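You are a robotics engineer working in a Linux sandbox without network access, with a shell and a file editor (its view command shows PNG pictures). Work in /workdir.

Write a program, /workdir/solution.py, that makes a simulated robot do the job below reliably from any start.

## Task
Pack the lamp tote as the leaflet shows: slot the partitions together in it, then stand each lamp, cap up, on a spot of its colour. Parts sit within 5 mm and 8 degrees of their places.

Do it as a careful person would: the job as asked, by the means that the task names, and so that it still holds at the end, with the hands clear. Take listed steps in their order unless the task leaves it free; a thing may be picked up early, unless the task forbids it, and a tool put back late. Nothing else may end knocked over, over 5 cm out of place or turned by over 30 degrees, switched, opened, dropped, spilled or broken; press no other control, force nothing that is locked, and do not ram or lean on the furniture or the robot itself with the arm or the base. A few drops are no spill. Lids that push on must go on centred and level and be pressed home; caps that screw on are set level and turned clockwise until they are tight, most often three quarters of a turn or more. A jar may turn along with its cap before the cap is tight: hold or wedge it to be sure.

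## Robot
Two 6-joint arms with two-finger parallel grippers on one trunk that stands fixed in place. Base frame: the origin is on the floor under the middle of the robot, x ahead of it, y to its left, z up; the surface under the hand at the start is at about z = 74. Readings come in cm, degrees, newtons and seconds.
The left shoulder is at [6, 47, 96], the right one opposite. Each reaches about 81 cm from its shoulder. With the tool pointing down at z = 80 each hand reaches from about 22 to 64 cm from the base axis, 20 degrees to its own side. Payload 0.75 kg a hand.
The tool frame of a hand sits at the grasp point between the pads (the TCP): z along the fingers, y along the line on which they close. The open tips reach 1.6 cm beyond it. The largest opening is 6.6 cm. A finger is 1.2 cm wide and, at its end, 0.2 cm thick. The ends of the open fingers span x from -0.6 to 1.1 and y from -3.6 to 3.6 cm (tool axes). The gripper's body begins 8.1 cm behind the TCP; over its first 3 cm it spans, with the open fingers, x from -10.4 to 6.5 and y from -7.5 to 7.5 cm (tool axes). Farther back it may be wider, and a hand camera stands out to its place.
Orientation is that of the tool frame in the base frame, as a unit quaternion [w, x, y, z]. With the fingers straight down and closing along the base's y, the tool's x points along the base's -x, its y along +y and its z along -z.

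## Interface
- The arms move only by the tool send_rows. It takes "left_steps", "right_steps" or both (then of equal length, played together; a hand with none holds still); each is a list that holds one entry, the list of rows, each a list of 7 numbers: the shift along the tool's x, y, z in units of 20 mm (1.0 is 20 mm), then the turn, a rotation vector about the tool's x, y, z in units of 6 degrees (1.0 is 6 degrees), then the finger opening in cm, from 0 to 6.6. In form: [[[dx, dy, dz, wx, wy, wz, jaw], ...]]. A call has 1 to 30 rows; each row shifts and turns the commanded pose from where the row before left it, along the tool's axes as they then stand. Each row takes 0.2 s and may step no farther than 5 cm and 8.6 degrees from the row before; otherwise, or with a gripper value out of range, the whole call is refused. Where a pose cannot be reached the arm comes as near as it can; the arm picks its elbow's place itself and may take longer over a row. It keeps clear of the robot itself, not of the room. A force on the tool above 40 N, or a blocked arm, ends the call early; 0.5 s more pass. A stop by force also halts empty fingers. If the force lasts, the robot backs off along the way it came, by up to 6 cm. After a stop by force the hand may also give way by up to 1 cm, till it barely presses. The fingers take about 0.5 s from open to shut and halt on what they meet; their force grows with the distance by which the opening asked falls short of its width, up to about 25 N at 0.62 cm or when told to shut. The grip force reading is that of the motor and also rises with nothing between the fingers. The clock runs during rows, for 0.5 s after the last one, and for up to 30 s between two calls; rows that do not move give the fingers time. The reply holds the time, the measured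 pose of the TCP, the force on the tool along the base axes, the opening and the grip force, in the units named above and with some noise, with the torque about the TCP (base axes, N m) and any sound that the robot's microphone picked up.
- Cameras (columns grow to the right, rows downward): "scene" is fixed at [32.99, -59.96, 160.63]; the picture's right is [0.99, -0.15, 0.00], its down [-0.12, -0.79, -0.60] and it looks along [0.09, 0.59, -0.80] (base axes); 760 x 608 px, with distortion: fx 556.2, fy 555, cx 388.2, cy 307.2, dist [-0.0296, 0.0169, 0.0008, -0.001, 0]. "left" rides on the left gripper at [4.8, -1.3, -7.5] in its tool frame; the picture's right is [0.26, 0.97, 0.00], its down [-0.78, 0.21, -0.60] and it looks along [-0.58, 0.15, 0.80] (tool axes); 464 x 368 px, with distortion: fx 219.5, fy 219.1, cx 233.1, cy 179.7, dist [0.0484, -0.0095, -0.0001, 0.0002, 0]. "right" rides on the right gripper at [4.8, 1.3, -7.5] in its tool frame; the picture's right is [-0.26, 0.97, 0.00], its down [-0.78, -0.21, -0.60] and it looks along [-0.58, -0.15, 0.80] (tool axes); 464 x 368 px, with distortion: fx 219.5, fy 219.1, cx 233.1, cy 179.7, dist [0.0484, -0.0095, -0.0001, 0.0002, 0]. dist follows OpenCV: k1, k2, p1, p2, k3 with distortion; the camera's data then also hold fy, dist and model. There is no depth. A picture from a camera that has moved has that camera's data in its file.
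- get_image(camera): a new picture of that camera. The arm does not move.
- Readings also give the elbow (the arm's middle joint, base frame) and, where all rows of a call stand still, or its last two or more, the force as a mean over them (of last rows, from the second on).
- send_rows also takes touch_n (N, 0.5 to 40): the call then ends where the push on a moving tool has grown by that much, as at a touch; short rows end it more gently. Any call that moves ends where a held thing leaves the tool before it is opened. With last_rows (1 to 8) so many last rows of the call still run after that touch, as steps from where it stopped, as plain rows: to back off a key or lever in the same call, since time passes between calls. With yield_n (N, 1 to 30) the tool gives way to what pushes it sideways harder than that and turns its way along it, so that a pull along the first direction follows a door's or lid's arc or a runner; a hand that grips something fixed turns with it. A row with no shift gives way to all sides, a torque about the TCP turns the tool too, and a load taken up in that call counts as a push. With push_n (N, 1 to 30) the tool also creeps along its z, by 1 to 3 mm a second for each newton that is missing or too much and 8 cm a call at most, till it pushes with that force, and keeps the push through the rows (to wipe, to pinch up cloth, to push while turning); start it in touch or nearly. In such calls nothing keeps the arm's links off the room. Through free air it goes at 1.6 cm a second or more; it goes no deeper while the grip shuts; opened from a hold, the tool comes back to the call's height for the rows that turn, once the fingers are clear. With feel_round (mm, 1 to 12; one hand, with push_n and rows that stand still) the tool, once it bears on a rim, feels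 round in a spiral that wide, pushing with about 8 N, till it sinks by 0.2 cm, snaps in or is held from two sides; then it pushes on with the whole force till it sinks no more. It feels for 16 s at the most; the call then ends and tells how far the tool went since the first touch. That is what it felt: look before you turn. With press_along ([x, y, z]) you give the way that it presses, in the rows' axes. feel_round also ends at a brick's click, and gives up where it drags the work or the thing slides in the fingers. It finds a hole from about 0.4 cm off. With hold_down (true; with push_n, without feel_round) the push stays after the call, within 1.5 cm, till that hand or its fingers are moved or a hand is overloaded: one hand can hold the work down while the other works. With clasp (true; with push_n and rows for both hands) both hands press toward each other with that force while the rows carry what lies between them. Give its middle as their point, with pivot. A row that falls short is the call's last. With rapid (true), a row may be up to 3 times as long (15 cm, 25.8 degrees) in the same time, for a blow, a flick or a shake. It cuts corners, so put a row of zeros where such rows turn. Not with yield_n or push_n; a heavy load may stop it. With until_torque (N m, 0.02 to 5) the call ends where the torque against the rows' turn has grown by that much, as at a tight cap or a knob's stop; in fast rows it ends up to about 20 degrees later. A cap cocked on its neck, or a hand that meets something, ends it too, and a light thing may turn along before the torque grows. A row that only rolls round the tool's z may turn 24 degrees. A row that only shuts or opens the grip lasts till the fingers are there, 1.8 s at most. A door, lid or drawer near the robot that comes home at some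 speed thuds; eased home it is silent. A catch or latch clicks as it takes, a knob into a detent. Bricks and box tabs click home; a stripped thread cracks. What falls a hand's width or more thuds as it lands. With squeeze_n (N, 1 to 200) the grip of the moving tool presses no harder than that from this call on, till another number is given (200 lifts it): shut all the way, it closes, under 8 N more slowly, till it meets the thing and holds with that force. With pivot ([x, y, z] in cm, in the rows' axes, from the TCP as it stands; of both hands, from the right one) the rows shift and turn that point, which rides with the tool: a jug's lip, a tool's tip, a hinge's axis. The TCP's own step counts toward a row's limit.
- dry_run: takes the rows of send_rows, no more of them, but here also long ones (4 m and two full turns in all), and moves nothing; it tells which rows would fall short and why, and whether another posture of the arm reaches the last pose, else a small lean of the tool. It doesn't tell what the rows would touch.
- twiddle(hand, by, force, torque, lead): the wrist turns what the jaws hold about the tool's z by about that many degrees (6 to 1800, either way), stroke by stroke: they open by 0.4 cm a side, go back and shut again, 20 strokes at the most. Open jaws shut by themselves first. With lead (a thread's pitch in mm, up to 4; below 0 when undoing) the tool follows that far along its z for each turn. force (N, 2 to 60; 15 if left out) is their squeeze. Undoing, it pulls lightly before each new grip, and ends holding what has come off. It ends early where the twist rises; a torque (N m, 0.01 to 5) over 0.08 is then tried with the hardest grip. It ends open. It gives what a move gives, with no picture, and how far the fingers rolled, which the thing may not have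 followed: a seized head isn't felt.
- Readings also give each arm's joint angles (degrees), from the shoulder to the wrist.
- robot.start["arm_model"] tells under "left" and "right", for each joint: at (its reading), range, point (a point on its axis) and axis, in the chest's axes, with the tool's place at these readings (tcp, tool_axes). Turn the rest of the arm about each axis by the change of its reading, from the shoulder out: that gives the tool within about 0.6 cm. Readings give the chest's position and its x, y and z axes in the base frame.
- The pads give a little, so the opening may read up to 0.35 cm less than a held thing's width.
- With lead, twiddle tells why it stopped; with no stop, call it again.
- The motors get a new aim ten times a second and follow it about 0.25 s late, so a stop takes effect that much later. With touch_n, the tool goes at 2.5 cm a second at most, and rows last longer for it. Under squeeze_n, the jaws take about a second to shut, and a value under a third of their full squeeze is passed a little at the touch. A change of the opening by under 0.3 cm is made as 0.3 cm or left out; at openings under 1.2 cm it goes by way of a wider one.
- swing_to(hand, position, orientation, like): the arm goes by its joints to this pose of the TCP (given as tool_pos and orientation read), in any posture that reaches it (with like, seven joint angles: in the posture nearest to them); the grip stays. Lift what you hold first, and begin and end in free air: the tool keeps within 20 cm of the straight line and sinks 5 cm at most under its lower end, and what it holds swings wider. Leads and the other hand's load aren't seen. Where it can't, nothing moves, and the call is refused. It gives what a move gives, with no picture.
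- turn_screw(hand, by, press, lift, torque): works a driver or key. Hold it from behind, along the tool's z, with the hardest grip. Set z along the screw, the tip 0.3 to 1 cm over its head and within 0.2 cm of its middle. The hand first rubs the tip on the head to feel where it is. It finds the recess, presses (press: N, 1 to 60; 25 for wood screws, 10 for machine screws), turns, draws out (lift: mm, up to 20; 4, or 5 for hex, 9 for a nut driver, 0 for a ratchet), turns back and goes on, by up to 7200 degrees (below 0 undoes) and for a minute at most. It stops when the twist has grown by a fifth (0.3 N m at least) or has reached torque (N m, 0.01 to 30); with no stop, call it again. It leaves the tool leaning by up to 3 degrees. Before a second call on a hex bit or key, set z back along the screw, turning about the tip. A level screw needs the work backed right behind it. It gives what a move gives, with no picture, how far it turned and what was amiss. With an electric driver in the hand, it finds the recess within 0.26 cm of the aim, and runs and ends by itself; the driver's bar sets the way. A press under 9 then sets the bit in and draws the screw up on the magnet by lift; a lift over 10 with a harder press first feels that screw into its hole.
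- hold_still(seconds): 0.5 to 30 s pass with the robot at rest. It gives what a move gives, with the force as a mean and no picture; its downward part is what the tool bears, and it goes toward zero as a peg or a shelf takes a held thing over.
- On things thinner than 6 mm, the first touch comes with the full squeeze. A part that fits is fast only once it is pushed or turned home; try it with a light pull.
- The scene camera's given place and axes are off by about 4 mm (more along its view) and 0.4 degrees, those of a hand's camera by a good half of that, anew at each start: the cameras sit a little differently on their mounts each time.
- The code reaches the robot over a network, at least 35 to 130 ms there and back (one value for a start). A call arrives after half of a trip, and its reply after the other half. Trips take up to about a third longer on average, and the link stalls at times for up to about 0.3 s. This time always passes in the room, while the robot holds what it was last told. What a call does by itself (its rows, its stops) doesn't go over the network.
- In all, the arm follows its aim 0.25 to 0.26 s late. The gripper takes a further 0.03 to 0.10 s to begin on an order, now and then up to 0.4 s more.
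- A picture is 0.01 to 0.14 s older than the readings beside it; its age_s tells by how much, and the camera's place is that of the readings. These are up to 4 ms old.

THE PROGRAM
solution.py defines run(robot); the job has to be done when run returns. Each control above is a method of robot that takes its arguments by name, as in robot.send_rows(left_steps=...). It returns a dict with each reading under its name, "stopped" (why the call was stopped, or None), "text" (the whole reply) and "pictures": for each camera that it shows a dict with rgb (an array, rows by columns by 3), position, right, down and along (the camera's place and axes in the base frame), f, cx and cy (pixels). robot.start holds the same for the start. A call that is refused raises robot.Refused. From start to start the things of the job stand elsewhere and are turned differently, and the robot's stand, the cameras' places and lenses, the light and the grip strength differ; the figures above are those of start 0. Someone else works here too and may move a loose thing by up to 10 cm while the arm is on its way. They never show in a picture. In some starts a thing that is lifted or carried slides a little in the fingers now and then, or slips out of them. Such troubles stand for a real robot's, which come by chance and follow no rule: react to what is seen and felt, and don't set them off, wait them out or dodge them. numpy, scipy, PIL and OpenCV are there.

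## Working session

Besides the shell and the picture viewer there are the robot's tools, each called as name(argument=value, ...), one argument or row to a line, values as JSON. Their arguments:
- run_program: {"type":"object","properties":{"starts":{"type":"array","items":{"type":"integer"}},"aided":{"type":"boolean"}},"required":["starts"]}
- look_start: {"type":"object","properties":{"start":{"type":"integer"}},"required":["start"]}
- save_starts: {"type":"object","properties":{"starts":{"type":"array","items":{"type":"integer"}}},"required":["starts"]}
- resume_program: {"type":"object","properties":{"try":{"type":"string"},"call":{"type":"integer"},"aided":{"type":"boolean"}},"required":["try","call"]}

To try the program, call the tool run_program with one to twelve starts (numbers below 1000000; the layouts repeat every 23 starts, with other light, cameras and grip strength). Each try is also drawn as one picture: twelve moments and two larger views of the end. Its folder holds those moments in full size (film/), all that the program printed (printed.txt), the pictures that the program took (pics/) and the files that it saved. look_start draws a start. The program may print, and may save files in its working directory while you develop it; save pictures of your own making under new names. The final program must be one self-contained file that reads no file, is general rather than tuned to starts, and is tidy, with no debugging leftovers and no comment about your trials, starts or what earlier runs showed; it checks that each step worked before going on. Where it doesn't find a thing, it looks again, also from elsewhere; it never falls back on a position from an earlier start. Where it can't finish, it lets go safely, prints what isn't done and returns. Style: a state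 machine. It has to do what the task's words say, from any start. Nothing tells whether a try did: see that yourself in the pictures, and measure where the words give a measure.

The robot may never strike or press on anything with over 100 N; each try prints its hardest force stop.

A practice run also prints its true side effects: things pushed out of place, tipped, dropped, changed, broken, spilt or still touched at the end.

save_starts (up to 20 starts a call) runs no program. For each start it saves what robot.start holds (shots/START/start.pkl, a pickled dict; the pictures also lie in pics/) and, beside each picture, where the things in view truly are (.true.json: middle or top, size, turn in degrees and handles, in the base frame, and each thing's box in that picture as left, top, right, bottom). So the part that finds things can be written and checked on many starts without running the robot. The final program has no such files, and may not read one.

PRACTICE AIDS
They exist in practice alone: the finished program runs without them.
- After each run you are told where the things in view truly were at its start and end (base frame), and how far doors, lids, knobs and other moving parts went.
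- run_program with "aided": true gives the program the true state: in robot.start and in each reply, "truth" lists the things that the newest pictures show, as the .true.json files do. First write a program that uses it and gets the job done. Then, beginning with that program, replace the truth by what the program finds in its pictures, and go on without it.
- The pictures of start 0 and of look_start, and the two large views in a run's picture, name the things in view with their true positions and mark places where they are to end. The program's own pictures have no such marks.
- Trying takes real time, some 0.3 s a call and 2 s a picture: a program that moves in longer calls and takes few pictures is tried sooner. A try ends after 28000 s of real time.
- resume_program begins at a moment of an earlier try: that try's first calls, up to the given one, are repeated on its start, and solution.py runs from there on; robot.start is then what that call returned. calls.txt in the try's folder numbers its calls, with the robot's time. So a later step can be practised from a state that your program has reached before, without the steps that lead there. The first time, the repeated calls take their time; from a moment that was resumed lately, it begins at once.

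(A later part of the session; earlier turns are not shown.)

View /workdir/tmp/a.png

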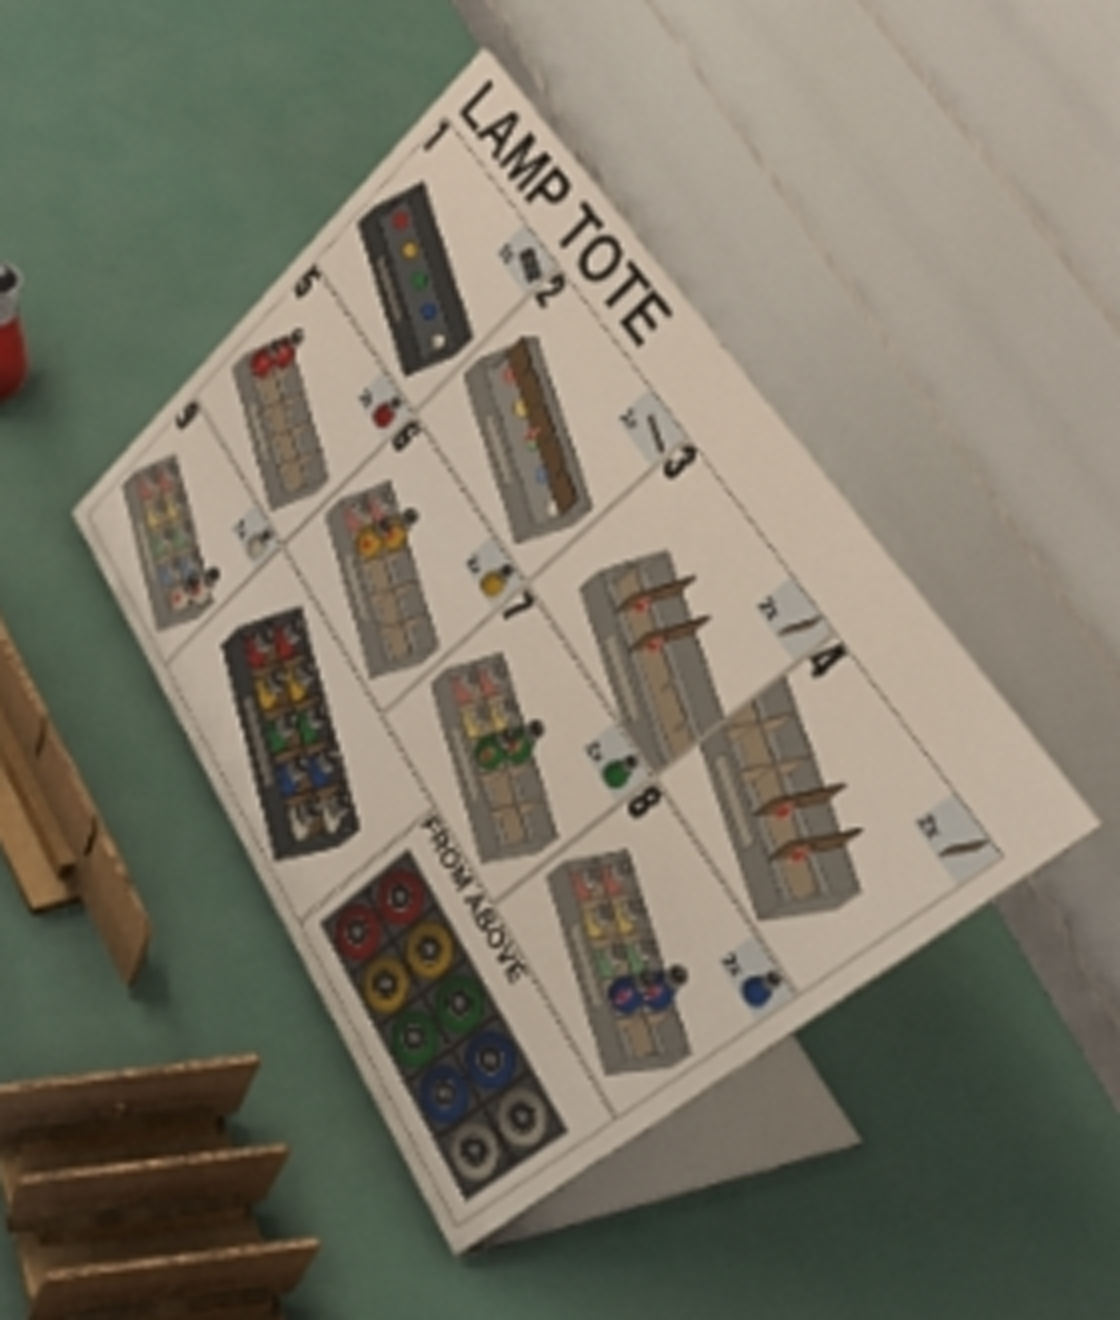

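View /workdir/tmp/b.png

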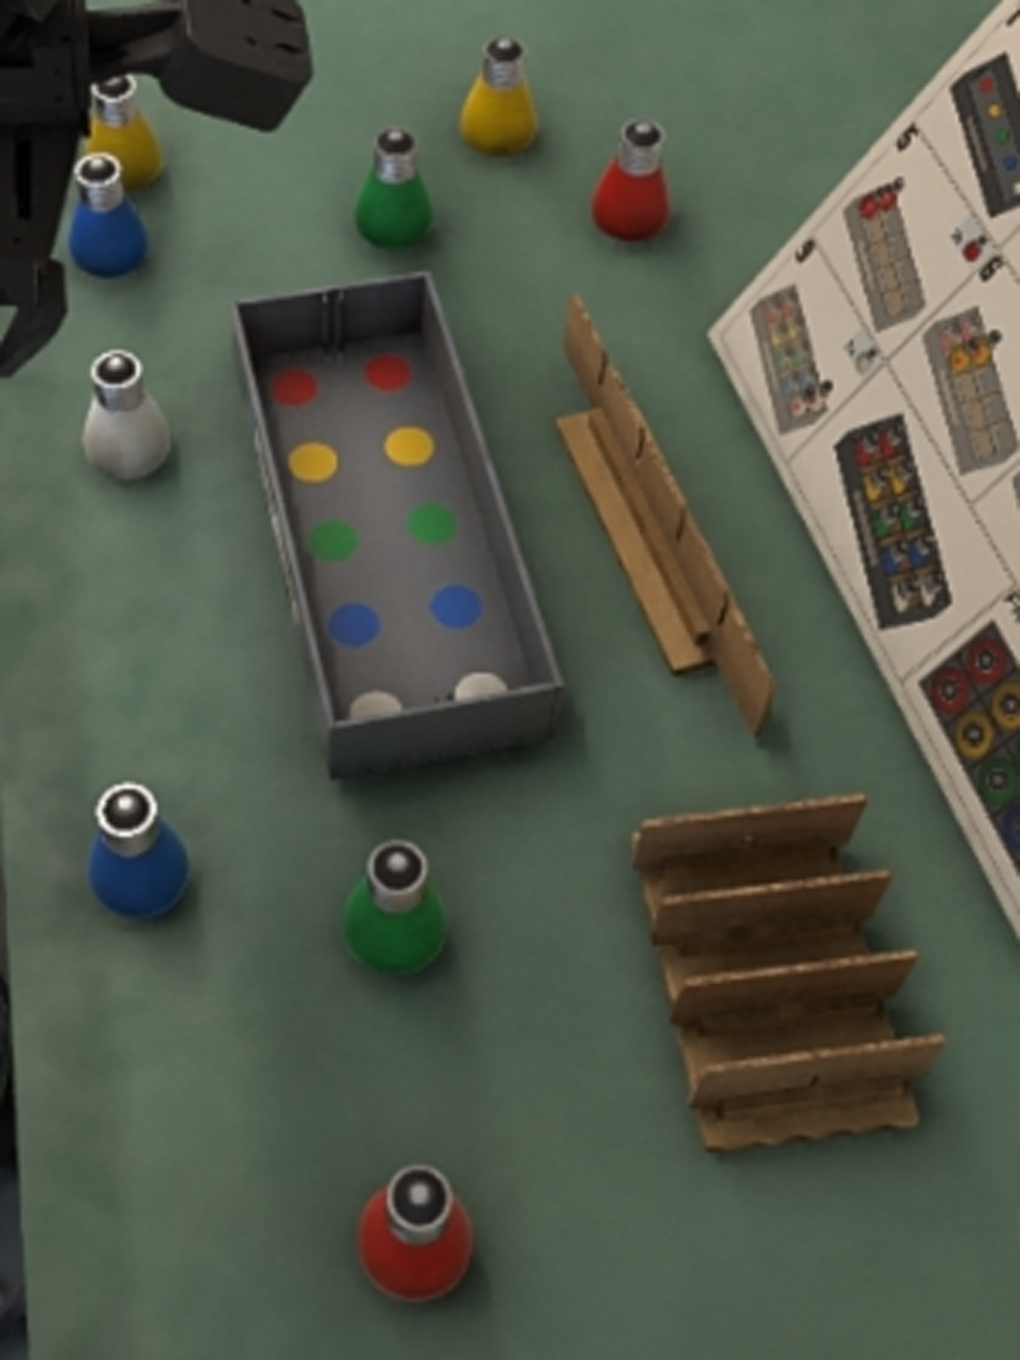

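View /workdir/tmp/m0.png

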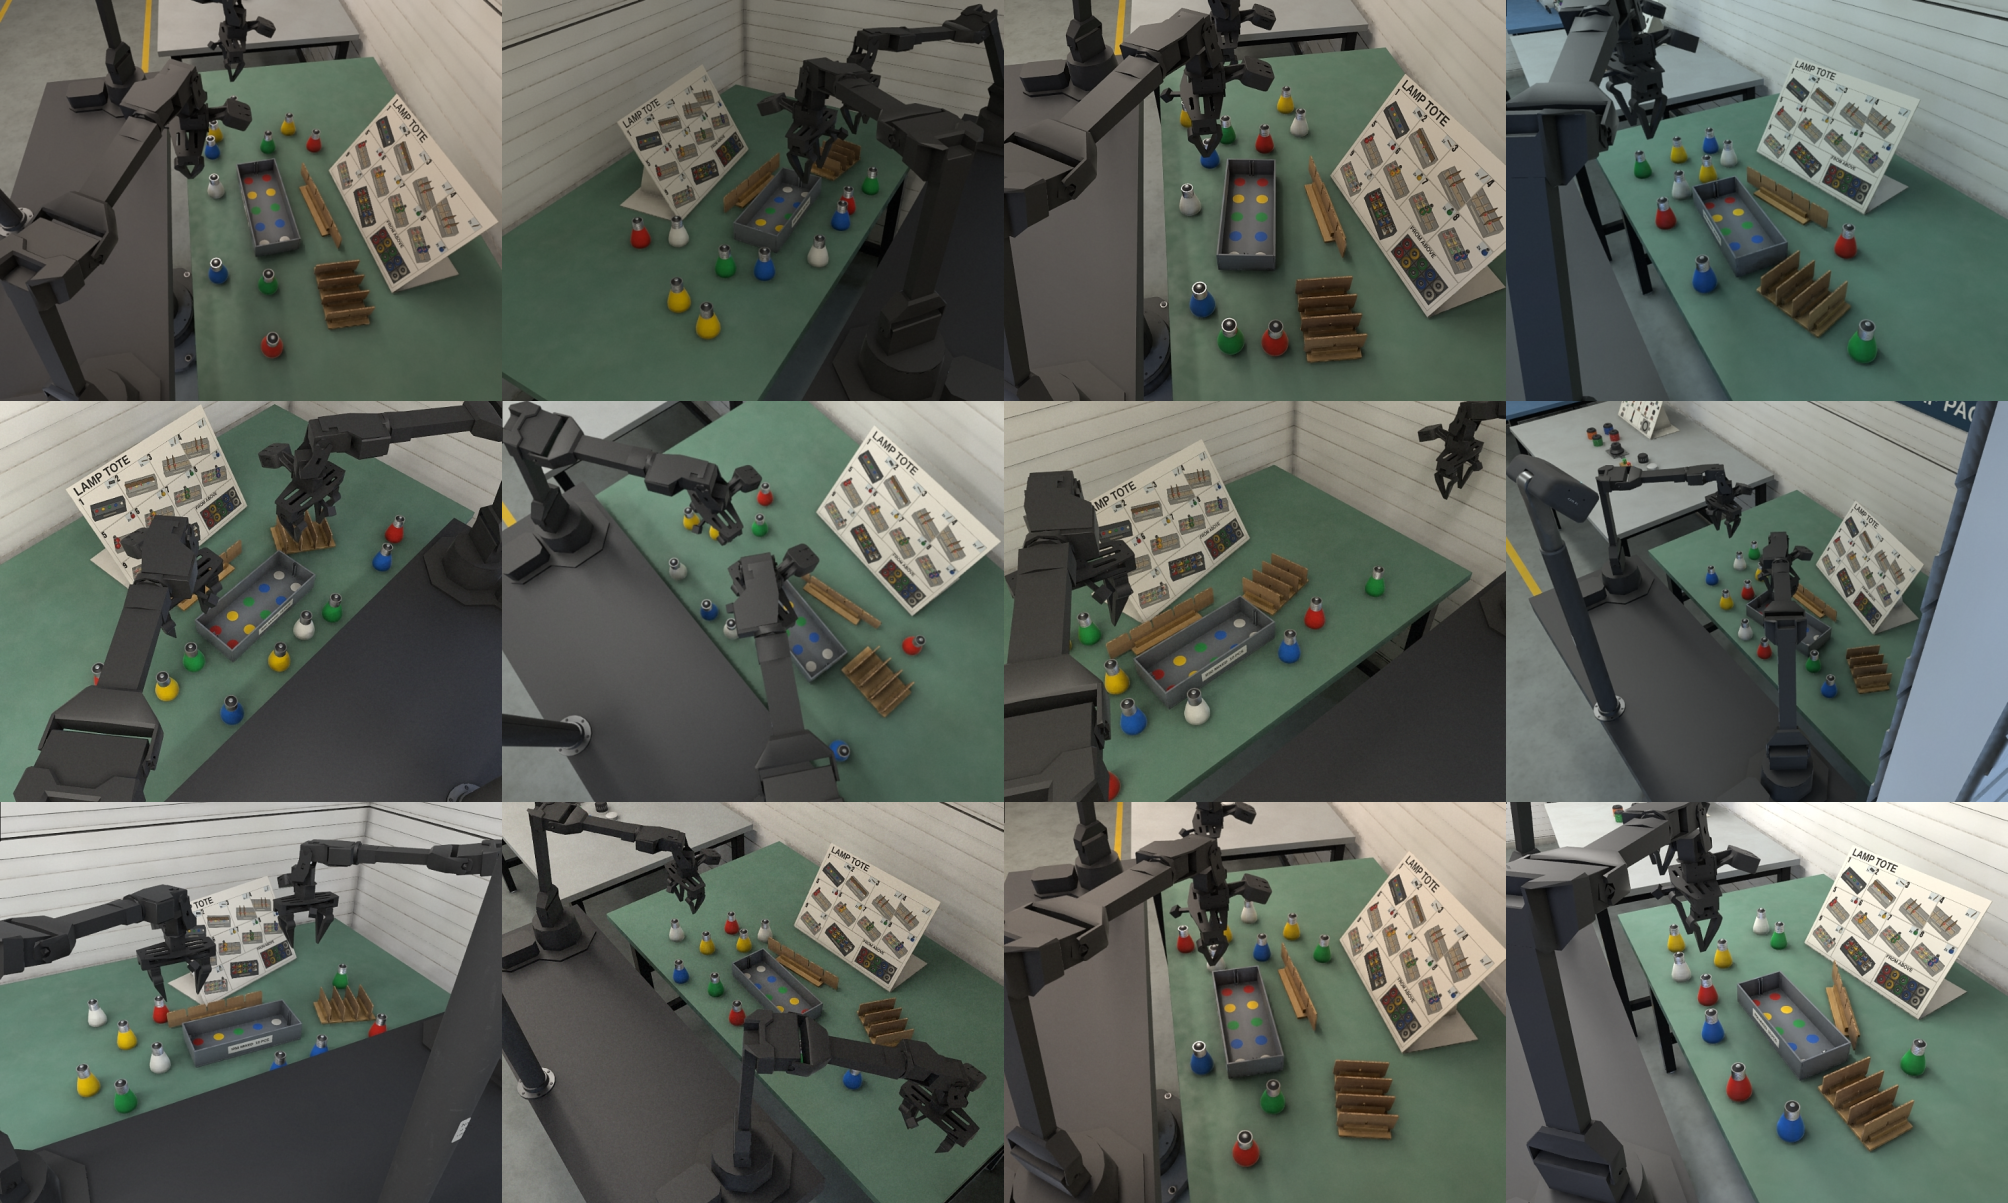

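View /workdir/tmp/m1.png

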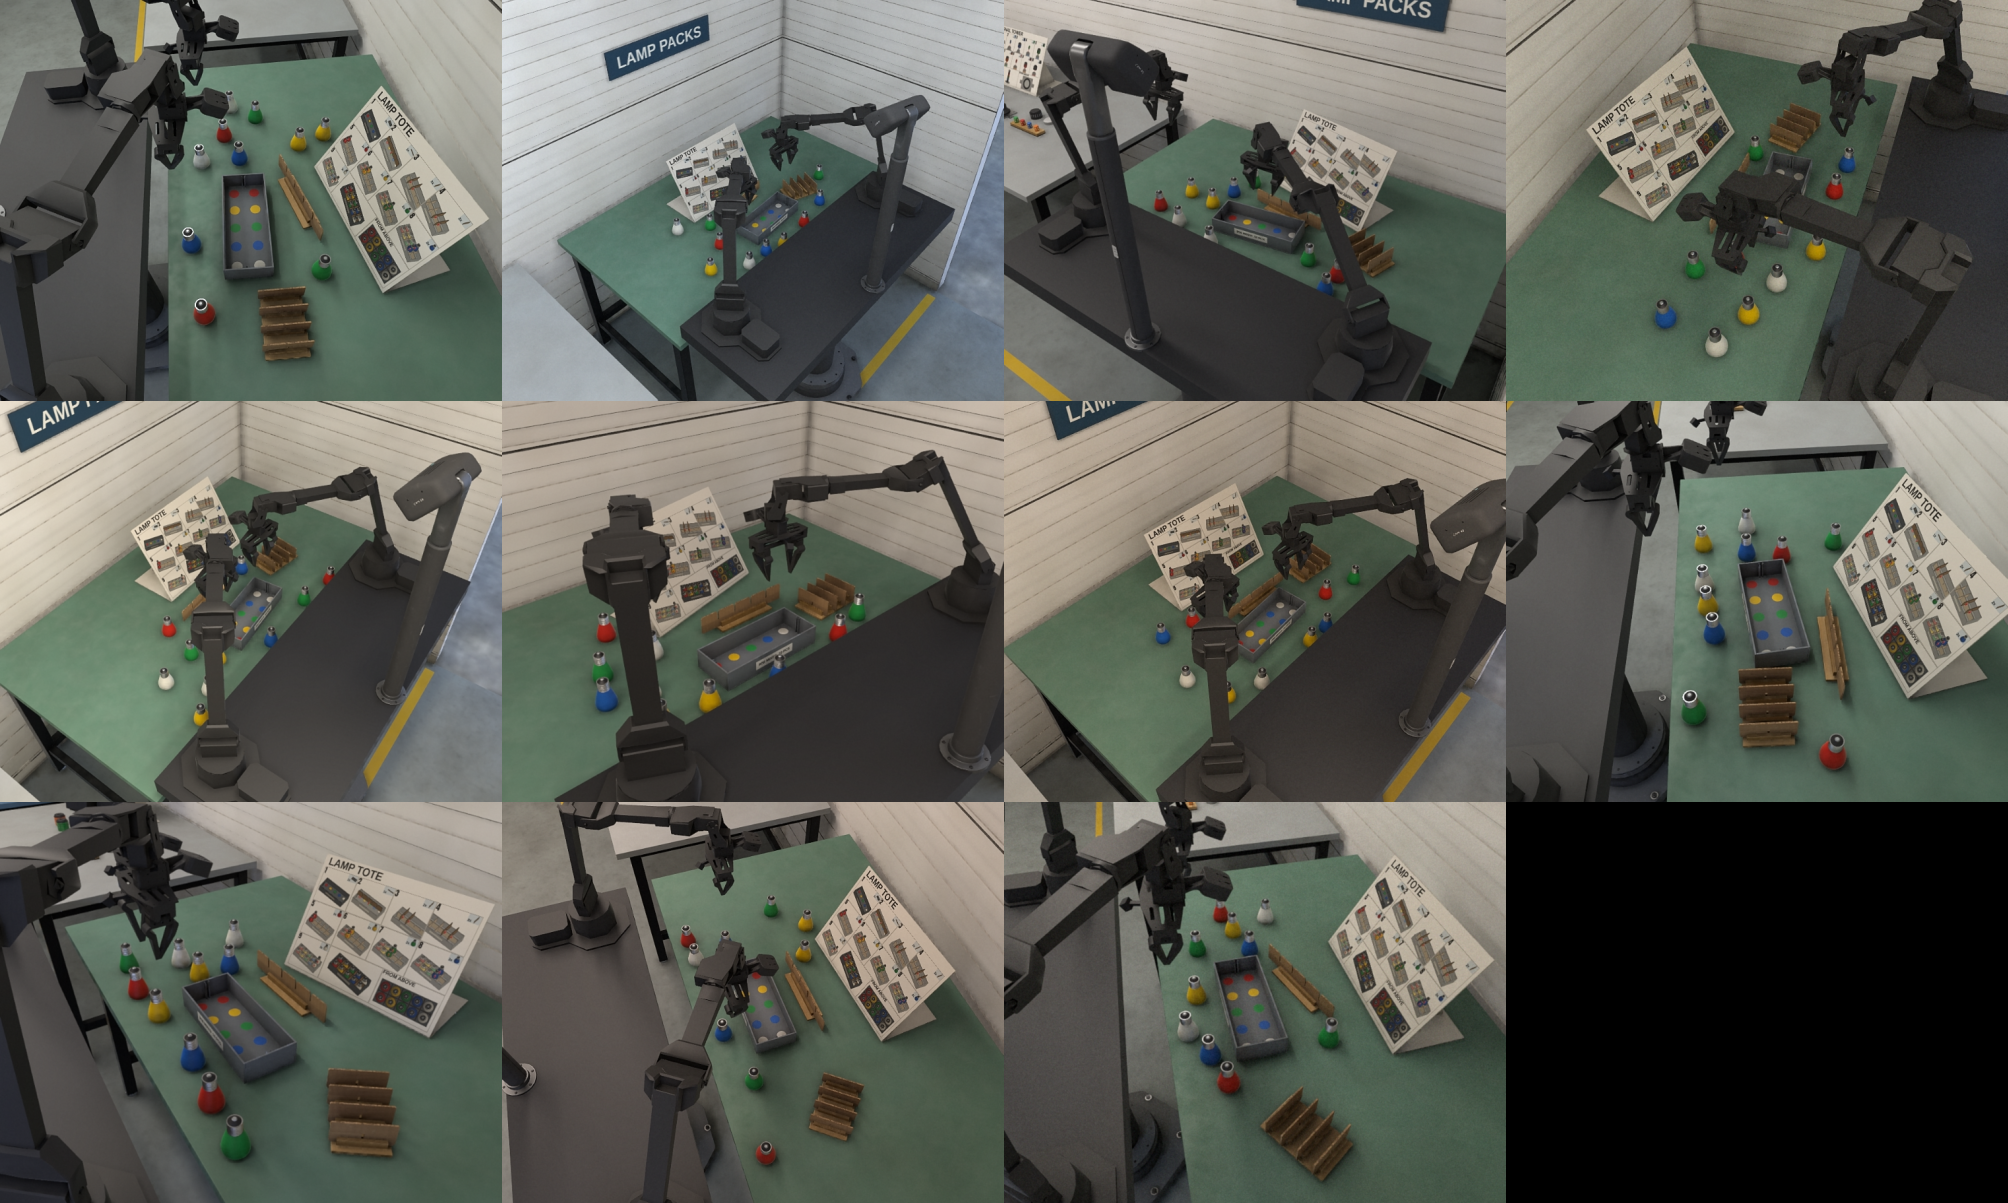

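```bash
cd /workdir; cat > tmp/lay.py <<'E'
import json,pickle,numpy as np
for i in range(23):
    T={}
    for c in ['scene','left','right']:
        for t in json.load(open(f'shots/{i}/pics/000_{c}.true.json'))['things']:
            T[(t['name'],tuple(t['centre']))]=t
    s=pickle.load(open(f'shots/{i}/start.pkl','rb'))
    print('---',i,'cam',s['pictures']['scene']['position'],round(s['pictures']['scene']['f']),s['pictures']['scene']['rgb'].shape,'L',s['left_tool_pos'],'R',s['right_tool_pos'],'chest',s['chest position'],s['chest axes'][0], s['pictures']['left']['f'],s['pictures']['left']['rgb'].shape)
    print('  ',' | '.join(f"{k[0].split()[0]} {k[1][0]},{k[1][1]},{k[1][2]} y{t['yaw']} {t['size'] if 'tote' in k[0] or 'long' in k[0] else ''}" for k,t in T.items() if 'refl' not in k[0]))
    print('  ',' | '.join(f"{k[0].split()[0]} {k[1][0]},{k[1][1]}" for k,t in T.items() if 'refl' in k[0]))
E
python3 tmp/lay.py; python3 -c "
import cv2, numpy as np
a=cv2.imread('/workdir/shots/9/pics/000_scene.png')
cv2.imwrite('/workdir/tmp/a.png',cv2.resize(a[50:400,300:700],None,fx=3.5,fy=3.5,interpolation=cv2.INTER_CUBIC))
"
```

```text
--- 0 cam [ 32.99 -59.96 160.63] 556 (608, 760, 3) L [39.0, 30.37, 101.13] R [27.76, -8.42, 107.12] chest [-0.01, 0.0, 95.98] [1.0, -0.0002, 0.0] 219.5 (368, 464, 3)
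   grey 44.1,0.8,76.7 y-87.0 [29.1, 12.0, 5.4] | long 59.1,-1.5,77.3 y-82.0 [28.0, 0.3, 5.0] | short 58.4,-21.7,77.3 y-1.0  | short 58.3,-25.7,77.3 y-1.0  | short 58.1,-29.7,77.3 y-1.0  | short 58.0,-33.7,77.3 y-1.0 
   red 63.9,23.2 | red 39.2,-37.5 | yellow 32.3,32.7 | yellow 57.2,32.2 | green 40.8,-22.6 | green 48.8,24.9 | blue 30.7,25.2 | blue 28.8,-17.8 | white 40.1,44.1 | white 30.5,9.3
--- 1 cam [ -1.08 106.43 157.47] 789 (608, 760, 3) L [33.41, 25.18, 103.73] R [35.0, -5.2, 99.97] chest [-0.0, -0.0, 95.98] [1.0, -0.0002, 0.0] 219.5 (368, 464, 3)
   grey 49.7,6.6,76.7 y-87.0 [29.1, 12.0, 5.4] | long 61.7,0.1,77.3 y-93.0 [28.0, 0.3, 5.0] | short 48.4,-18.3,77.3 y-9.0  | short 47.8,-22.3,77.3 y-9.0  | short 47.2,-26.2,77.3 y-9.0  | short 46.6,-30.2,77.3 y-9.0 
   red 74.3,34.1 | red 35.1,-3.9 | yellow 43.8,49.0 | yellow 53.3,46.2 | green 32.8,-16.3 | green 50.4,32.3 | blue 42.1,28.7 | blue 33.9,3.0 | white 66.4,28.9 | white 33.2,18.4
--- 2 cam [ 32.41 -69.02 152.35] 671 (608, 760, 3) L [39.63, 20.92, 99.05] R [33.85, -10.42, 104.36] chest [0.0, -0.01, 95.99] [1.0, 0.0, 0.0] 219.5 (368, 464, 3)
   grey 41.4,-3.5,76.7 y-101.0 [29.1, 12.0, 5.4] | long 59.0,-4.7,77.3 y-89.0 [28.0, 0.3, 5.0] | short 52.7,-25.9,77.3 y-6.0  | short 52.3,-29.9,77.3 y-6.0  | short 51.9,-33.9,77.3 y-6.0  | short 51.5,-37.9,77.3 y-6.0 
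   red 49.4,20.3 | red 41.2,-34.8 | yellow 58.7,36.6 | yellow 30.1,35.0 | green 33.2,-33.1 | green 39.8,25.8 | blue 34.4,17.1 | blue 28.7,-24.7 | white 60.2,25.5 | white 28.2,1.8
--- 3 cam [ 12.94 -71.14 138.38] 639 (608, 760, 3) L [33.77, 24.76, 107.75] R [28.31, -6.42, 108.77] chest [-0.01, 0.02, 96.0] [1.0, 0.0, 0.0] 219.5 (368, 464, 3)
   grey 47.5,-1.1,76.7 y-96.0 [29.1, 12.0, 5.4] | long 62.5,1.1,77.3 y-77.0 [28.0, 0.3, 5.0] | short 47.0,-21.1,77.3 y14.0  | short 48.0,-25.0,77.3 y14.0  | short 48.9,-28.9,77.3 y14.0  | short 49.9,-32.8,77.3 y14.0 
   red 33.9,9.6 | red 64.6,-20.5 | yellow 48.3,37.0 | yellow 51.1,22.4 | green 50.4,-42.0 | green 36.3,34.5 | blue 58.9,37.4 | blue 33.6,-13.4 | white 60.2,27.4 | white 41.7,18.9
--- 4 cam [ -3.8   35.52 164.22] 676 (608, 760, 3) L [32.5, 14.12, 101.76] R [31.74, -15.67, 102.83] chest [0.01, 0.01, 96.0] [1.0, -0.0002, 0.0] 219.5 (368, 464, 3)
   grey 38.5,-8.8,76.7 y-88.0 [29.1, 12.0, 5.4] | long 53.4,-4.7,77.3 y-88.0 [28.0, 0.3, 5.0] | short 49.5,-29.6,77.3 y-34.0  | short 47.3,-32.9,77.3 y-34.0  | short 45.0,-36.2,77.3 y-34.0  | short 42.8,-39.5,77.3 y-34.0 
   red 48.3,28.3 | red 28.4,-52.5 | yellow 37.2,20.2 | yellow 24.7,-1.8 | green 24.4,-20.3 | green 38.3,11.6 | blue 23.4,14.1 | blue 25.0,-41.9 | white 50.7,19.0 | white 26.1,-11.9
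--- 5 cam [ 11.23 -29.44 178.75] 601 (608, 760, 3) L [33.09, 12.56, 100.65] R [26.94, -10.8, 106.39] chest [0.03, 0.0, 96.0] [1.0, 0.0, 0.0] 219.5 (368, 464, 3)
   grey 37.9,-11.0,76.7 y-93.0 [29.1, 12.0, 5.4] | long 52.0,-12.4,77.3 y-77.0 [28.0, 0.3, 5.0] | short 45.0,-30.0,77.3 y0.0  | short 45.0,-34.0,77.3 y0.0  | short 45.0,-38.0,77.3 y0.0  | short 45.0,-42.0,77.3 y0.0 
   red 58.8,25.9 | red 59.0,-35.5 | yellow 40.0,25.6 | yellow 36.1,33.6 | green 24.2,-20.7 | green 50.6,18.6 | blue 22.9,7.1 | blue 25.6,-42.4 | white 23.3,22.6 | white 24.6,-1.3
--- 6 cam [-12.06  43.17 155.35] 730 (608, 760, 3) L [37.96, 31.75, 108.88] R [39.0, -61.58, 94.55] chest [-0.0, -0.0, 95.98] [1.0, -0.0002, 0.0] 219.5 (368, 464, 3)
   grey 49.0,7.5,76.7 y-88.0 [29.1, 12.0, 5.4] | long 61.6,10.7,77.3 y-89.0 [28.0, 0.3, 5.0] | short 54.4,-12.3,77.3 y13.0  | short 55.3,-16.2,77.3 y13.0  | short 56.2,-20.1,77.3 y13.0  | short 57.1,-24.0,77.3 y13.0 
   red 35.4,39.3 | red 41.1,-17.7 | yellow 72.4,31.7 | yellow 54.6,26.8 | green 39.2,-37.2 | green 70.9,25.0 | blue 43.9,28.9 | blue 37.4,-6.1 | white 50.9,39.7 | white 37.8,18.2
--- 7 cam [-37.24 -96.42 205.84] 789 (608, 760, 3) L [37.27, 26.14, 106.06] R [35.03, -4.87, 100.37] chest [0.02, -0.02, 96.01] [1.0, -0.0002, 0.0] 219.5 (368, 464, 3)
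   grey 45.6,2.3,76.7 y-81.0 [29.1, 12.0, 5.4] | long 59.5,7.3,77.3 y-87.0 [28.0, 0.3, 5.0] | short 56.0,-24.1,77.3 y-28.0  | short 54.2,-27.7,77.3 y-28.0  | short 52.3,-31.2,77.3 y-28.0  | short 50.4,-34.7,77.3 y-28.0 
   red 43.8,23.7 | red 31.5,-3.3 | yellow 54.2,29.1 | yellow 34.5,24.1 | green 40.7,-17.4 | green 59.8,41.7 | blue 37.5,38.7 | blue 38.1,-27.9 | white 51.2,39.6 | white 31.3,7.6
--- 8 cam [-36.67  27.49 144.81] 612 (608, 760, 3) L [33.24, 12.17, 98.4] R [37.11, -19.24, 101.82] chest [-0.0, -0.01, 95.99] [1.0, -0.0002, 0.0] 219.5 (368, 464, 3)
   grey 39.8,-4.4,76.7 y-93.0 [29.1, 12.0, 5.4] | long 51.4,-1.6,77.3 y-92.0 [28.0, 0.3, 5.0] | short 40.4,-30.6,77.3 y-18.0  | short 39.2,-34.4,77.3 y-18.0  | short 37.9,-38.2,77.3 y-18.0  | short 36.7,-42.0,77.3 y-18.0 
   red 57.5,12.9 | red 25.1,-37.9 | yellow 38.0,35.1 | yellow 50.5,24.0 | green 51.0,-43.7 | green 29.7,28.1 | blue 23.4,-6.9 | blue 24.4,-18.9 | white 63.4,29.8 | white 38.4,18.2
--- 9 cam [-22.01 -87.76 188.87] 789 (608, 760, 3) L [36.74, 19.99, 99.04] R [34.9, -68.59, 95.63] chest [-0.0, -0.0, 96.0] [1.0, -0.0002, 0.0] 219.5 (368, 464, 3)
   grey 49.0,-5.9,76.7 y87.0 [29.1, 12.0, 5.4] | long 62.3,-2.6,77.3 y-81.0 [28.0, 0.3, 5.0] | short 66.9,-30.1,77.3 y-24.0  | short 65.3,-33.7,77.3 y-24.0  | short 63.6,-37.4,77.3 y-24.0  | short 62.0,-41.0,77.3 y-24.0 
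   red 56.6,26.7 | red 34.0,-7.0 | yellow 54.4,16.9 | yellow 44.3,23.4 | green 38.7,-29.1 | green 35.5,6.1 | blue 30.3,17.5 | blue 44.7,-42.8 | white 39.8,35.1 | white 62.9,16.5
--- 10 cam [ 28.93 -73.83 149.4 ] 634 (608, 760, 3) L [36.44, 20.51, 100.19] R [33.05, -12.65, 99.75] chest [-0.0, -0.0, 95.99] [1.0, -0.0002, 0.0] 219.5 (368, 464, 3)
   grey 38.9,-10.5,76.7 y-91.0 [29.1, 12.0, 5.4] | long 53.8,-2.5,77.3 y-88.0 [28.0, 0.3, 5.0] | short 59.8,-30.3,77.3 y-16.0  | short 58.7,-34.2,77.3 y-16.0  | short 57.6,-38.0,77.3 y-16.0  | short 56.5,-41.9,77.3 y-16.0 
   red 27.7,21.5 | red 33.1,-42.1 | yellow 58.7,20.9 | yellow 38.9,23.5 | green 40.4,-32.8 | green 64.5,9.3 | blue 48.2,13.4 | blue 27.5,-20.4 | white 48.1,31.6 | white 35.0,11.2
--- 11 cam [ 12.11 -79.22 141.07] 656 (608, 760, 3) L [33.24, 12.43, 105.44] R [31.56, -16.05, 103.11] chest [-0.01, -0.01, 96.0] [1.0, 0.0, 0.0] 219.5 (368, 464, 3)
   grey 50.7,-16.6,76.7 y-88.0 [29.1, 12.0, 5.4] | long 65.1,-16.9,77.3 y-114.0 [28.0, 0.3, 5.0] | short 52.4,-36.3,77.3 y2.0  | short 52.5,-40.3,77.3 y2.0  | short 52.7,-44.3,77.3 y2.0  | short 52.9,-48.3,77.3 y2.0 
   red 37.8,1.1 | red 33.1,-28.7 | yellow 47.4,14.6 | yellow 38.2,27.9 | green 68.0,-38.4 | green 65.6,16.4 | blue 34.2,-11.6 | blue 37.7,-40.8 | white 64.7,26.3 | white 35.0,13.3
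--- 12 cam [ 38.7  -57.95 160.06] 564 (608, 760, 3) L [34.28, 24.01, 102.95] R [28.78, -3.59, 104.39] chest [0.01, 0.01, 95.99] [1.0, -0.0002, 0.0] 219.5 (368, 464, 3)
   grey 43.0,-5.8,76.7 y-94.0 [29.1, 12.0, 5.4] | long 58.5,0.9,77.3 y-77.0 [28.0, 0.3, 5.0] | short 48.8,-26.4,77.3 y-3.0  | short 48.6,-30.4,77.3 y-3.0  | short 48.4,-34.4,77.3 y-3.0  | short 48.2,-38.3,77.3 y-3.0 
   red 40.1,28.8 | red 30.5,-28.0 | yellow 62.8,21.9 | yellow 71.6,25.1 | green 60.0,-21.0 | green 51.1,35.9 | blue 43.9,18.6 | blue 28.3,-9.2 | white 32.4,18.9 | white 43.3,42.0
--- 13 cam [-74.63 122.5  229.24] 789 (608, 760, 3) L [32.57, 13.91, 99.82] R [37.8, -17.94, 99.86] chest [-0.01, -0.01, 96.01] [1.0, -0.0002, 0.0] 219.5 (368, 464, 3)
   grey 37.4,-7.8,76.7 y-86.0 [29.1, 12.0, 5.4] | long 53.8,-8.6,77.3 y-82.0 [28.0, 0.3, 5.0] | short 42.7,-28.4,77.3 y-20.0  | short 41.4,-32.2,77.3 y-20.0  | short 40.0,-36.0,77.3 y-20.0  | short 38.6,-39.7,77.3 y-20.0 
   red 42.2,17.3 | red 24.4,-17.1 | yellow 34.4,30.1 | yellow 22.4,-0.6 | green 40.6,-49.0 | green 53.7,12.0 | blue 25.2,7.3 | blue 28.4,-33.6 | white 62.0,23.6 | white 25.4,17.3
--- 14 cam [-74.65 -72.24 186.57] 789 (608, 760, 3) L [34.24, 39.96, 109.37] R [35.38, 1.26, 95.92] chest [-0.0, 0.01, 96.01] [1.0, -0.0002, 0.0] 219.5 (368, 464, 3)
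   grey 38.8,6.0,76.7 y-81.0 [29.1, 12.0, 5.4] | long 52.0,2.5,77.3 y-96.0 [28.0, 0.3, 5.0] | short 49.2,-24.1,77.3 y-20.0  | short 47.9,-27.9,77.3 y-20.0  | short 46.6,-31.6,77.3 y-20.0  | short 45.2,-35.4,77.3 y-20.0 
   red 30.3,42.8 | red 33.6,-26.5 | yellow 42.0,28.1 | yellow 43.0,38.9 | green 34.9,-15.7 | green 61.2,23.0 | blue 51.9,25.9 | blue 26.3,-26.4 | white 27.1,31.2 | white 24.5,15.5
--- 15 cam [ 15.31  90.22 182.28] 786 (608, 760, 3) L [38.58, 37.23, 101.24] R [28.83, -3.16, 105.16] chest [-0.02, -0.0, 96.0] [1.0, 0.0, 0.0] 219.5 (368, 464, 3)
   grey 43.3,-0.9,76.7 y-86.0 [29.1, 12.0, 5.4] | long 56.5,2.0,77.3 y-90.0 [28.0, 0.3, 5.0] | short 49.5,-25.0,77.3 y-13.0  | short 48.6,-28.9,77.3 y-13.0  | short 47.7,-32.8,77.3 y-13.0  | short 46.8,-36.7,77.3 y-13.0 
   red 47.6,21.5 | red 29.9,-9.6 | yellow 29.1,12.2 | yellow 38.9,34.8 | green 56.3,-16.6 | green 55.7,27.6 | blue 56.5,42.2 | blue 29.1,-21.1 | white 35.5,24.4 | white 42.7,44.6
--- 16 cam [-38.26  94.11 211.86] 789 (608, 760, 3) L [33.54, 11.32, 102.9] R [33.74, -10.62, 101.94] chest [-0.01, -0.0, 95.99] [1.0, -0.0002, 0.0] 219.5 (368, 464, 3)
   grey 36.5,-7.4,76.7 y-85.0 [29.1, 12.0, 5.4] | long 54.3,-5.9,77.3 y-87.0 [28.0, 0.3, 5.0] | short 46.7,-32.8,77.3 y-10.0  | short 46.0,-36.8,77.3 y-10.0  | short 45.3,-40.7,77.3 y-10.0  | short 44.6,-44.6,77.3 y-10.0 
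   red 54.8,14.3 | red 21.8,-40.0 | yellow 23.2,34.9 | yellow 32.9,14.3 | green 24.1,-25.3 | green 41.8,17.8 | blue 23.1,-2.2 | blue 52.9,-25.8 | white 40.9,31.3 | white 28.0,25.4
--- 17 cam [-45.37  70.58 155.86] 789 (608, 760, 3) L [36.53, 31.5, 101.35] R [35.0, -4.94, 95.96] chest [0.01, 0.02, 96.01] [1.0, 0.0, 0.0] 219.5 (368, 464, 3)
   grey 34.5,1.8,76.7 y-89.0 [29.1, 12.0, 5.4] | long 50.3,-5.9,77.3 y-90.0 [28.0, 0.3, 5.0] | short 39.7,-23.0,77.3 y4.0  | short 39.9,-27.0,77.3 y4.0  | short 40.2,-31.0,77.3 y4.0  | short 40.4,-35.0,77.3 y4.0 
   red 66.0,28.0 | red 25.9,-18.8 | yellow 26.9,22.4 | yellow 28.3,33.9 | green 29.3,-30.5 | green 51.4,36.3 | blue 42.4,39.8 | blue 23.4,4.8 | white 38.5,30.9 | white 51.2,22.4
--- 18 cam [-38.26  84.33 210.77] 789 (608, 760, 3) L [38.18, 17.05, 98.99] R [33.64, -10.93, 99.7] chest [0.0, 0.01, 95.99] [1.0, -0.0002, 0.0] 219.5 (368, 464, 3)
   grey 37.7,-4.3,76.7 y-87.0 [29.1, 12.0, 5.4] | long 49.2,-11.9,77.3 y-92.0 [28.0, 0.3, 5.0] | short 47.2,-32.2,77.3 y-5.0  | short 46.8,-36.2,77.3 y-5.0  | short 46.4,-40.2,77.3 y-5.0  | short 46.1,-44.2,77.3 y-5.0 
   red 58.1,11.2 | red 32.4,-30.5 | yellow 22.7,-9.5 | yellow 27.9,24.6 | green 29.3,-43.7 | green 40.3,18.2 | blue 60.3,22.8 | blue 22.7,-17.9 | white 41.3,29.0 | white 23.6,13.8
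--- 19 cam [ 41.11 -71.24 152.22] 644 (608, 760, 3) L [41.35, 27.39, 101.16] R [28.15, -7.03, 107.17] chest [-0.02, -0.01, 96.0] [1.0, 0.0, 0.0] 219.5 (368, 464, 3)
   grey 50.3,-4.0,76.7 y-87.0 [29.1, 12.0, 5.4] | long 63.2,-15.0,77.3 y-95.0 [28.0, 0.3, 5.0] | short 46.9,-22.8,77.3 y-3.0  | short 46.7,-26.8,77.3 y-3.0  | short 46.4,-30.8,77.3 y-3.0  | short 46.2,-34.8,77.3 y-3.0 
   red 56.0,16.7 | red 57.6,-40.2 | yellow 35.4,-0.1 | yellow 34.6,23.9 | green 31.9,-28.4 | green 71.4,20.9 | blue 46.5,18.8 | blue 36.6,-8.8 | white 47.5,30.7 | white 34.7,7.5
--- 20 cam [ 12.23 -81.29 139.33] 696 (608, 760, 3) L [39.14, 14.67, 96.08] R [32.05, -15.09, 101.69] chest [0.01, 0.01, 95.99] [1.0, 0.0, 0.0] 219.5 (368, 464, 3)
   grey 47.8,-13.5,76.7 y-91.0 [29.1, 12.0, 5.4] | long 65.4,-8.1,77.3 y-89.0 [28.0, 0.3, 5.0] | short 58.4,-40.6,77.3 y-37.0  | short 56.1,-43.8,77.3 y-37.0  | short 53.7,-47.0,77.3 y-37.0  | short 51.3,-50.2,77.3 y-37.0 
   red 34.4,10.8 | red 33.9,-29.2 | yellow 35.4,-0.2 | yellow 50.2,9.5 | green 33.1,-39.8 | green 36.3,23.1 | blue 58.4,8.8 | blue 35.6,-17.8 | white 66.2,20.2 | white 48.9,18.2
--- 21 cam [ 21.24 -66.41 195.14] 718 (608, 760, 3) L [43.59, 30.5, 103.94] R [35.28, -2.73, 95.96] chest [-0.0, -0.02, 96.02] [1.0, -0.0002, 0.0] 219.5 (368, 464, 3)
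   grey 46.5,6.3,76.7 y-90.0 [29.1, 12.0, 5.4] | long 60.4,6.0,77.3 y-88.0 [28.0, 0.3, 5.0] | short 58.8,-25.5,77.3 y-39.0  | short 56.3,-28.6,77.3 y-39.0  | short 53.8,-31.8,77.3 y-39.0  | short 51.3,-34.9,77.3 y-39.0 
   red 32.5,38.0 | red 33.4,-36.0 | yellow 66.1,19.9 | yellow 71.7,31.7 | green 37.0,-16.3 | green 62.9,41.8 | blue 43.7,31.8 | blue 33.4,0.6 | white 33.0,29.7 | white 34.7,19.3
--- 22 cam [ 32.96 -74.85 155.16] 638 (608, 760, 3) L [37.19, 19.1, 99.38] R [31.79, -15.67, 106.83] chest [0.0, -0.01, 96.0] [1.0, -0.0002, 0.0] 219.5 (368, 464, 3)
   grey 47.7,-5.8,76.7 y-90.0 [29.1, 12.0, 5.4] | long 62.5,-1.3,77.3 y-72.0 [28.0, 0.3, 5.0] | short 48.1,-36.2,77.3 y32.0  | short 50.2,-39.6,77.3 y32.0  | short 52.3,-43.0,77.3 y32.0  | short 54.4,-46.4,77.3 y32.0 
   red 48.4,34.1 | red 38.6,-25.7 | yellow 50.5,25.6 | yellow 35.8,1.6 | green 64.1,-19.8 | green 38.8,19.8 | blue 53.4,16.0 | blue 36.0,-17.6 | white 61.7,29.9 | white 32.0,-9.6
```

View /workdir/tmp/a.png

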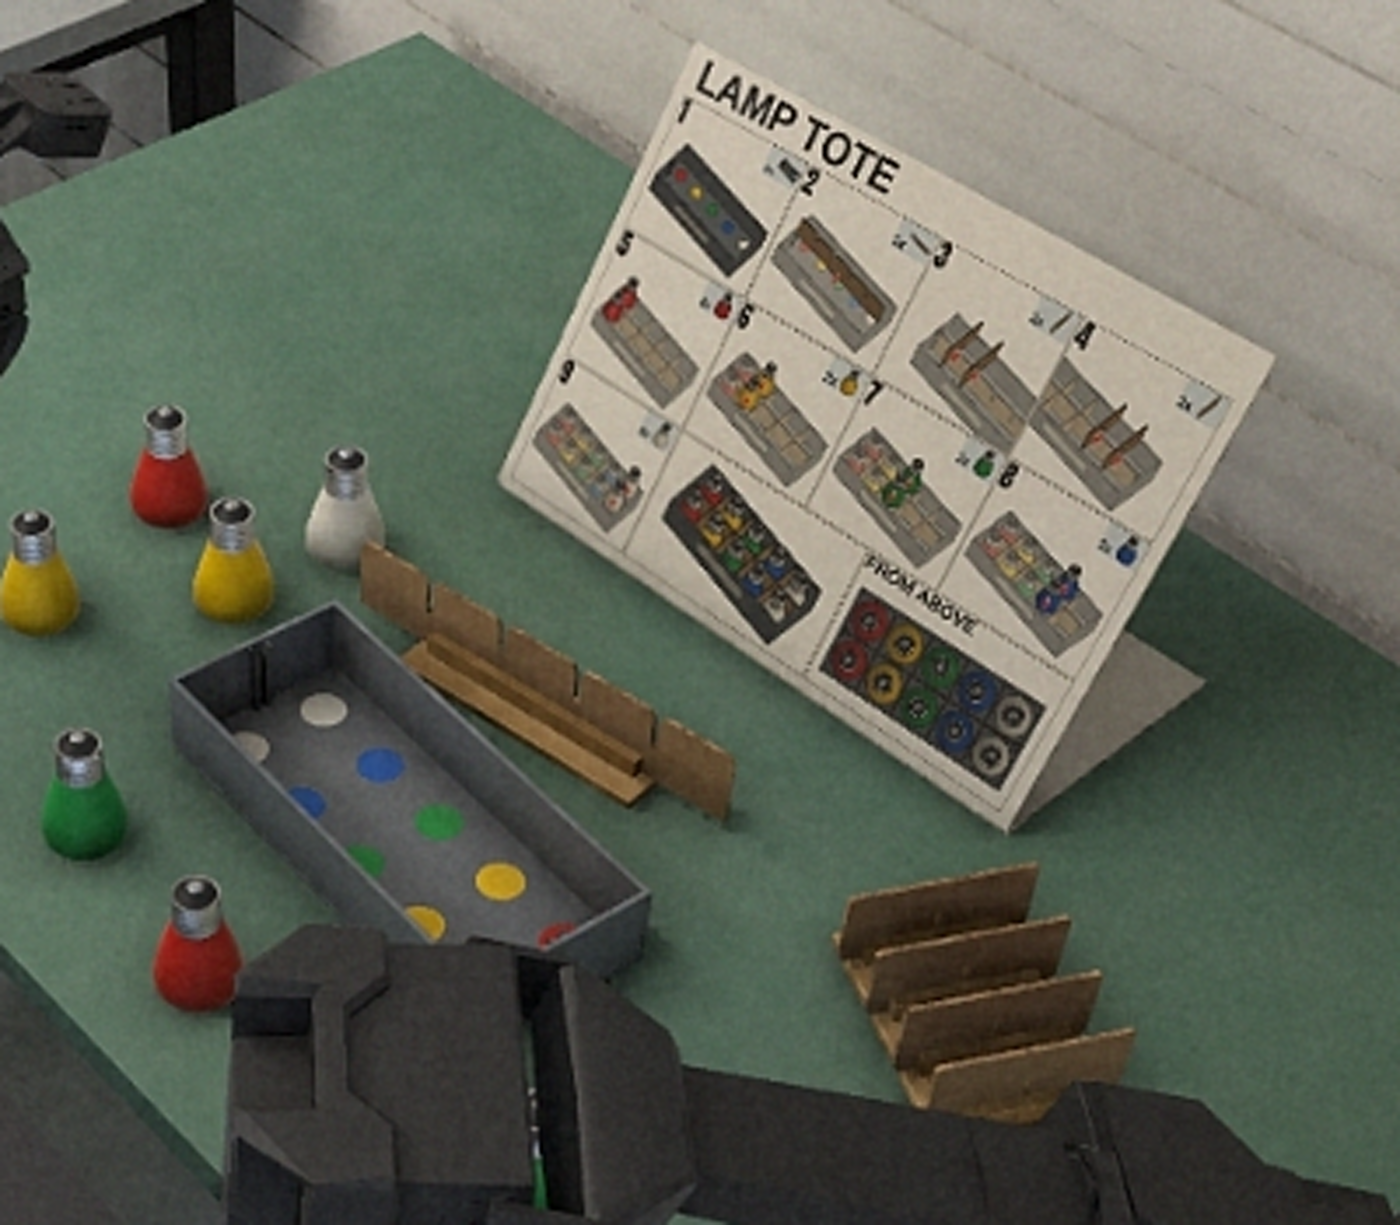

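```bash
mkdir -p /workdir/dev; cd /workdir/dev; cat > base.py <<'E'
import numpy as np, cv2, pickle, time
from scipy.spatial.transform import Rotation as Rot
def qmat(q): return Rot.from_quat([q[1],q[2],q[3],q[0]]).as_matrix()
def matq(R):
    q=Rot.from_matrix(R).as_quat(); return [float(q[3]),float(q[0]),float(q[1]),float(q[2])]
def rv(v): return Rot.from_rotvec(v).as_matrix()
def tool_R(az,tilt,roll=0):
    """fingers leaning by tilt toward azimuth az; camera on the near side for roll 0"""
    return rv([0,0,np.radians(az)])@rv([0,-np.radians(tilt),0])@np.diag([-1.,1,-1])@rv([0,0,np.radians(roll)])
LOG=[]
def log(tag,r):
    LOG.append((tag,r)); return r
def dump():
    pickle.dump(LOG,open('log.pkl','wb'))
E
cat > e1.py <<'E'
def run(robot):
    print([a for a in dir(robot) if not a.startswith('_')])
    log('start',robot.start)
    def show(t,r,full=False):
        log(t,r)
        print('##',t, r.get('stopped'), list(r.get('pictures',{}).keys()))
        if full: print(r['text']); print(list(r.keys()))
        else: print(r['clock'],r['right_tool_pos'],r['right_orientation'],r['right_contact_force'],r['right_joint angles'])
    z=[0,0,0,0,0,0,6.6]
    show('zero',robot.send_rows(right_steps=[[z]]),True)
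    for i in range(3): show('zero',robot.send_rows(right_steps=[[z]]))
    r=robot.dry_run(right_steps=[[[-20,0,0,0,0,0,6.6]]]); print(r)
    r=robot.dry_run(right_steps=[[[-2,0,0,0,0,0,6.6]]]); print(r)
    show('fw',robot.send_rows(right_steps=[[[-2.5,0,0,0,0,0,6.6]]*2]))
    for i in range(3): show('zero',robot.send_rows(right_steps=[[z]]))
    for i in range(6): show('fw1mm',robot.send_rows(right_steps=[[[-.05,0,0,0,0,0,6.6]]]))
    for i in range(12): show('bk1mm',robot.send_rows(right_steps=[[[.05,0,0,0,0,0,6.6]]]))
    for i in range(12): show('up1mm',robot.send_rows(right_steps=[[[0,0,-.05,0,0,0,6.6]]]))
    for i in range(12): show('y1mm',robot.send_rows(right_steps=[[[0,.05,0,0,0,0,6.6]]]))
    show('img',robot.get_image(camera='right'),True)
    def go(h,p,R,t):
        try:
            show(t,robot.swing_to(hand=h,position=[float(x) for x in p],orientation=matq(R)),t=='a')
            log(t+'_img',robot.get_image(camera=h))
        except robot.Refused as e: print('refused',t,e)
    go('right',[43,-4,92],tool_R(90,0),'a')
    go('right',[44,3,86],tool_R(90,20),'b')
    go('right',[50,-8,86],tool_R(10,20),'c')
    go('right',[55,-12,86],tool_R(30,20),'d')
    go('right',[56,-36,86],tool_R(70,10),'e')
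    go('right',[52,-28,86],tool_R(0,0),'f')
    go('right',[40,-22,88],tool_R(0,0),'g')
    log('scene',robot.get_image(camera='scene'))
    go('left',[44,12,86],tool_R(-90,0),'h')
    go('left',[44,9,86],tool_R(-70,30,170),'i')
    log('scene',robot.get_image(camera='scene'))
    dump()
E
cat base.py e1.py > ../solution.py
```

```text
(no output)
```

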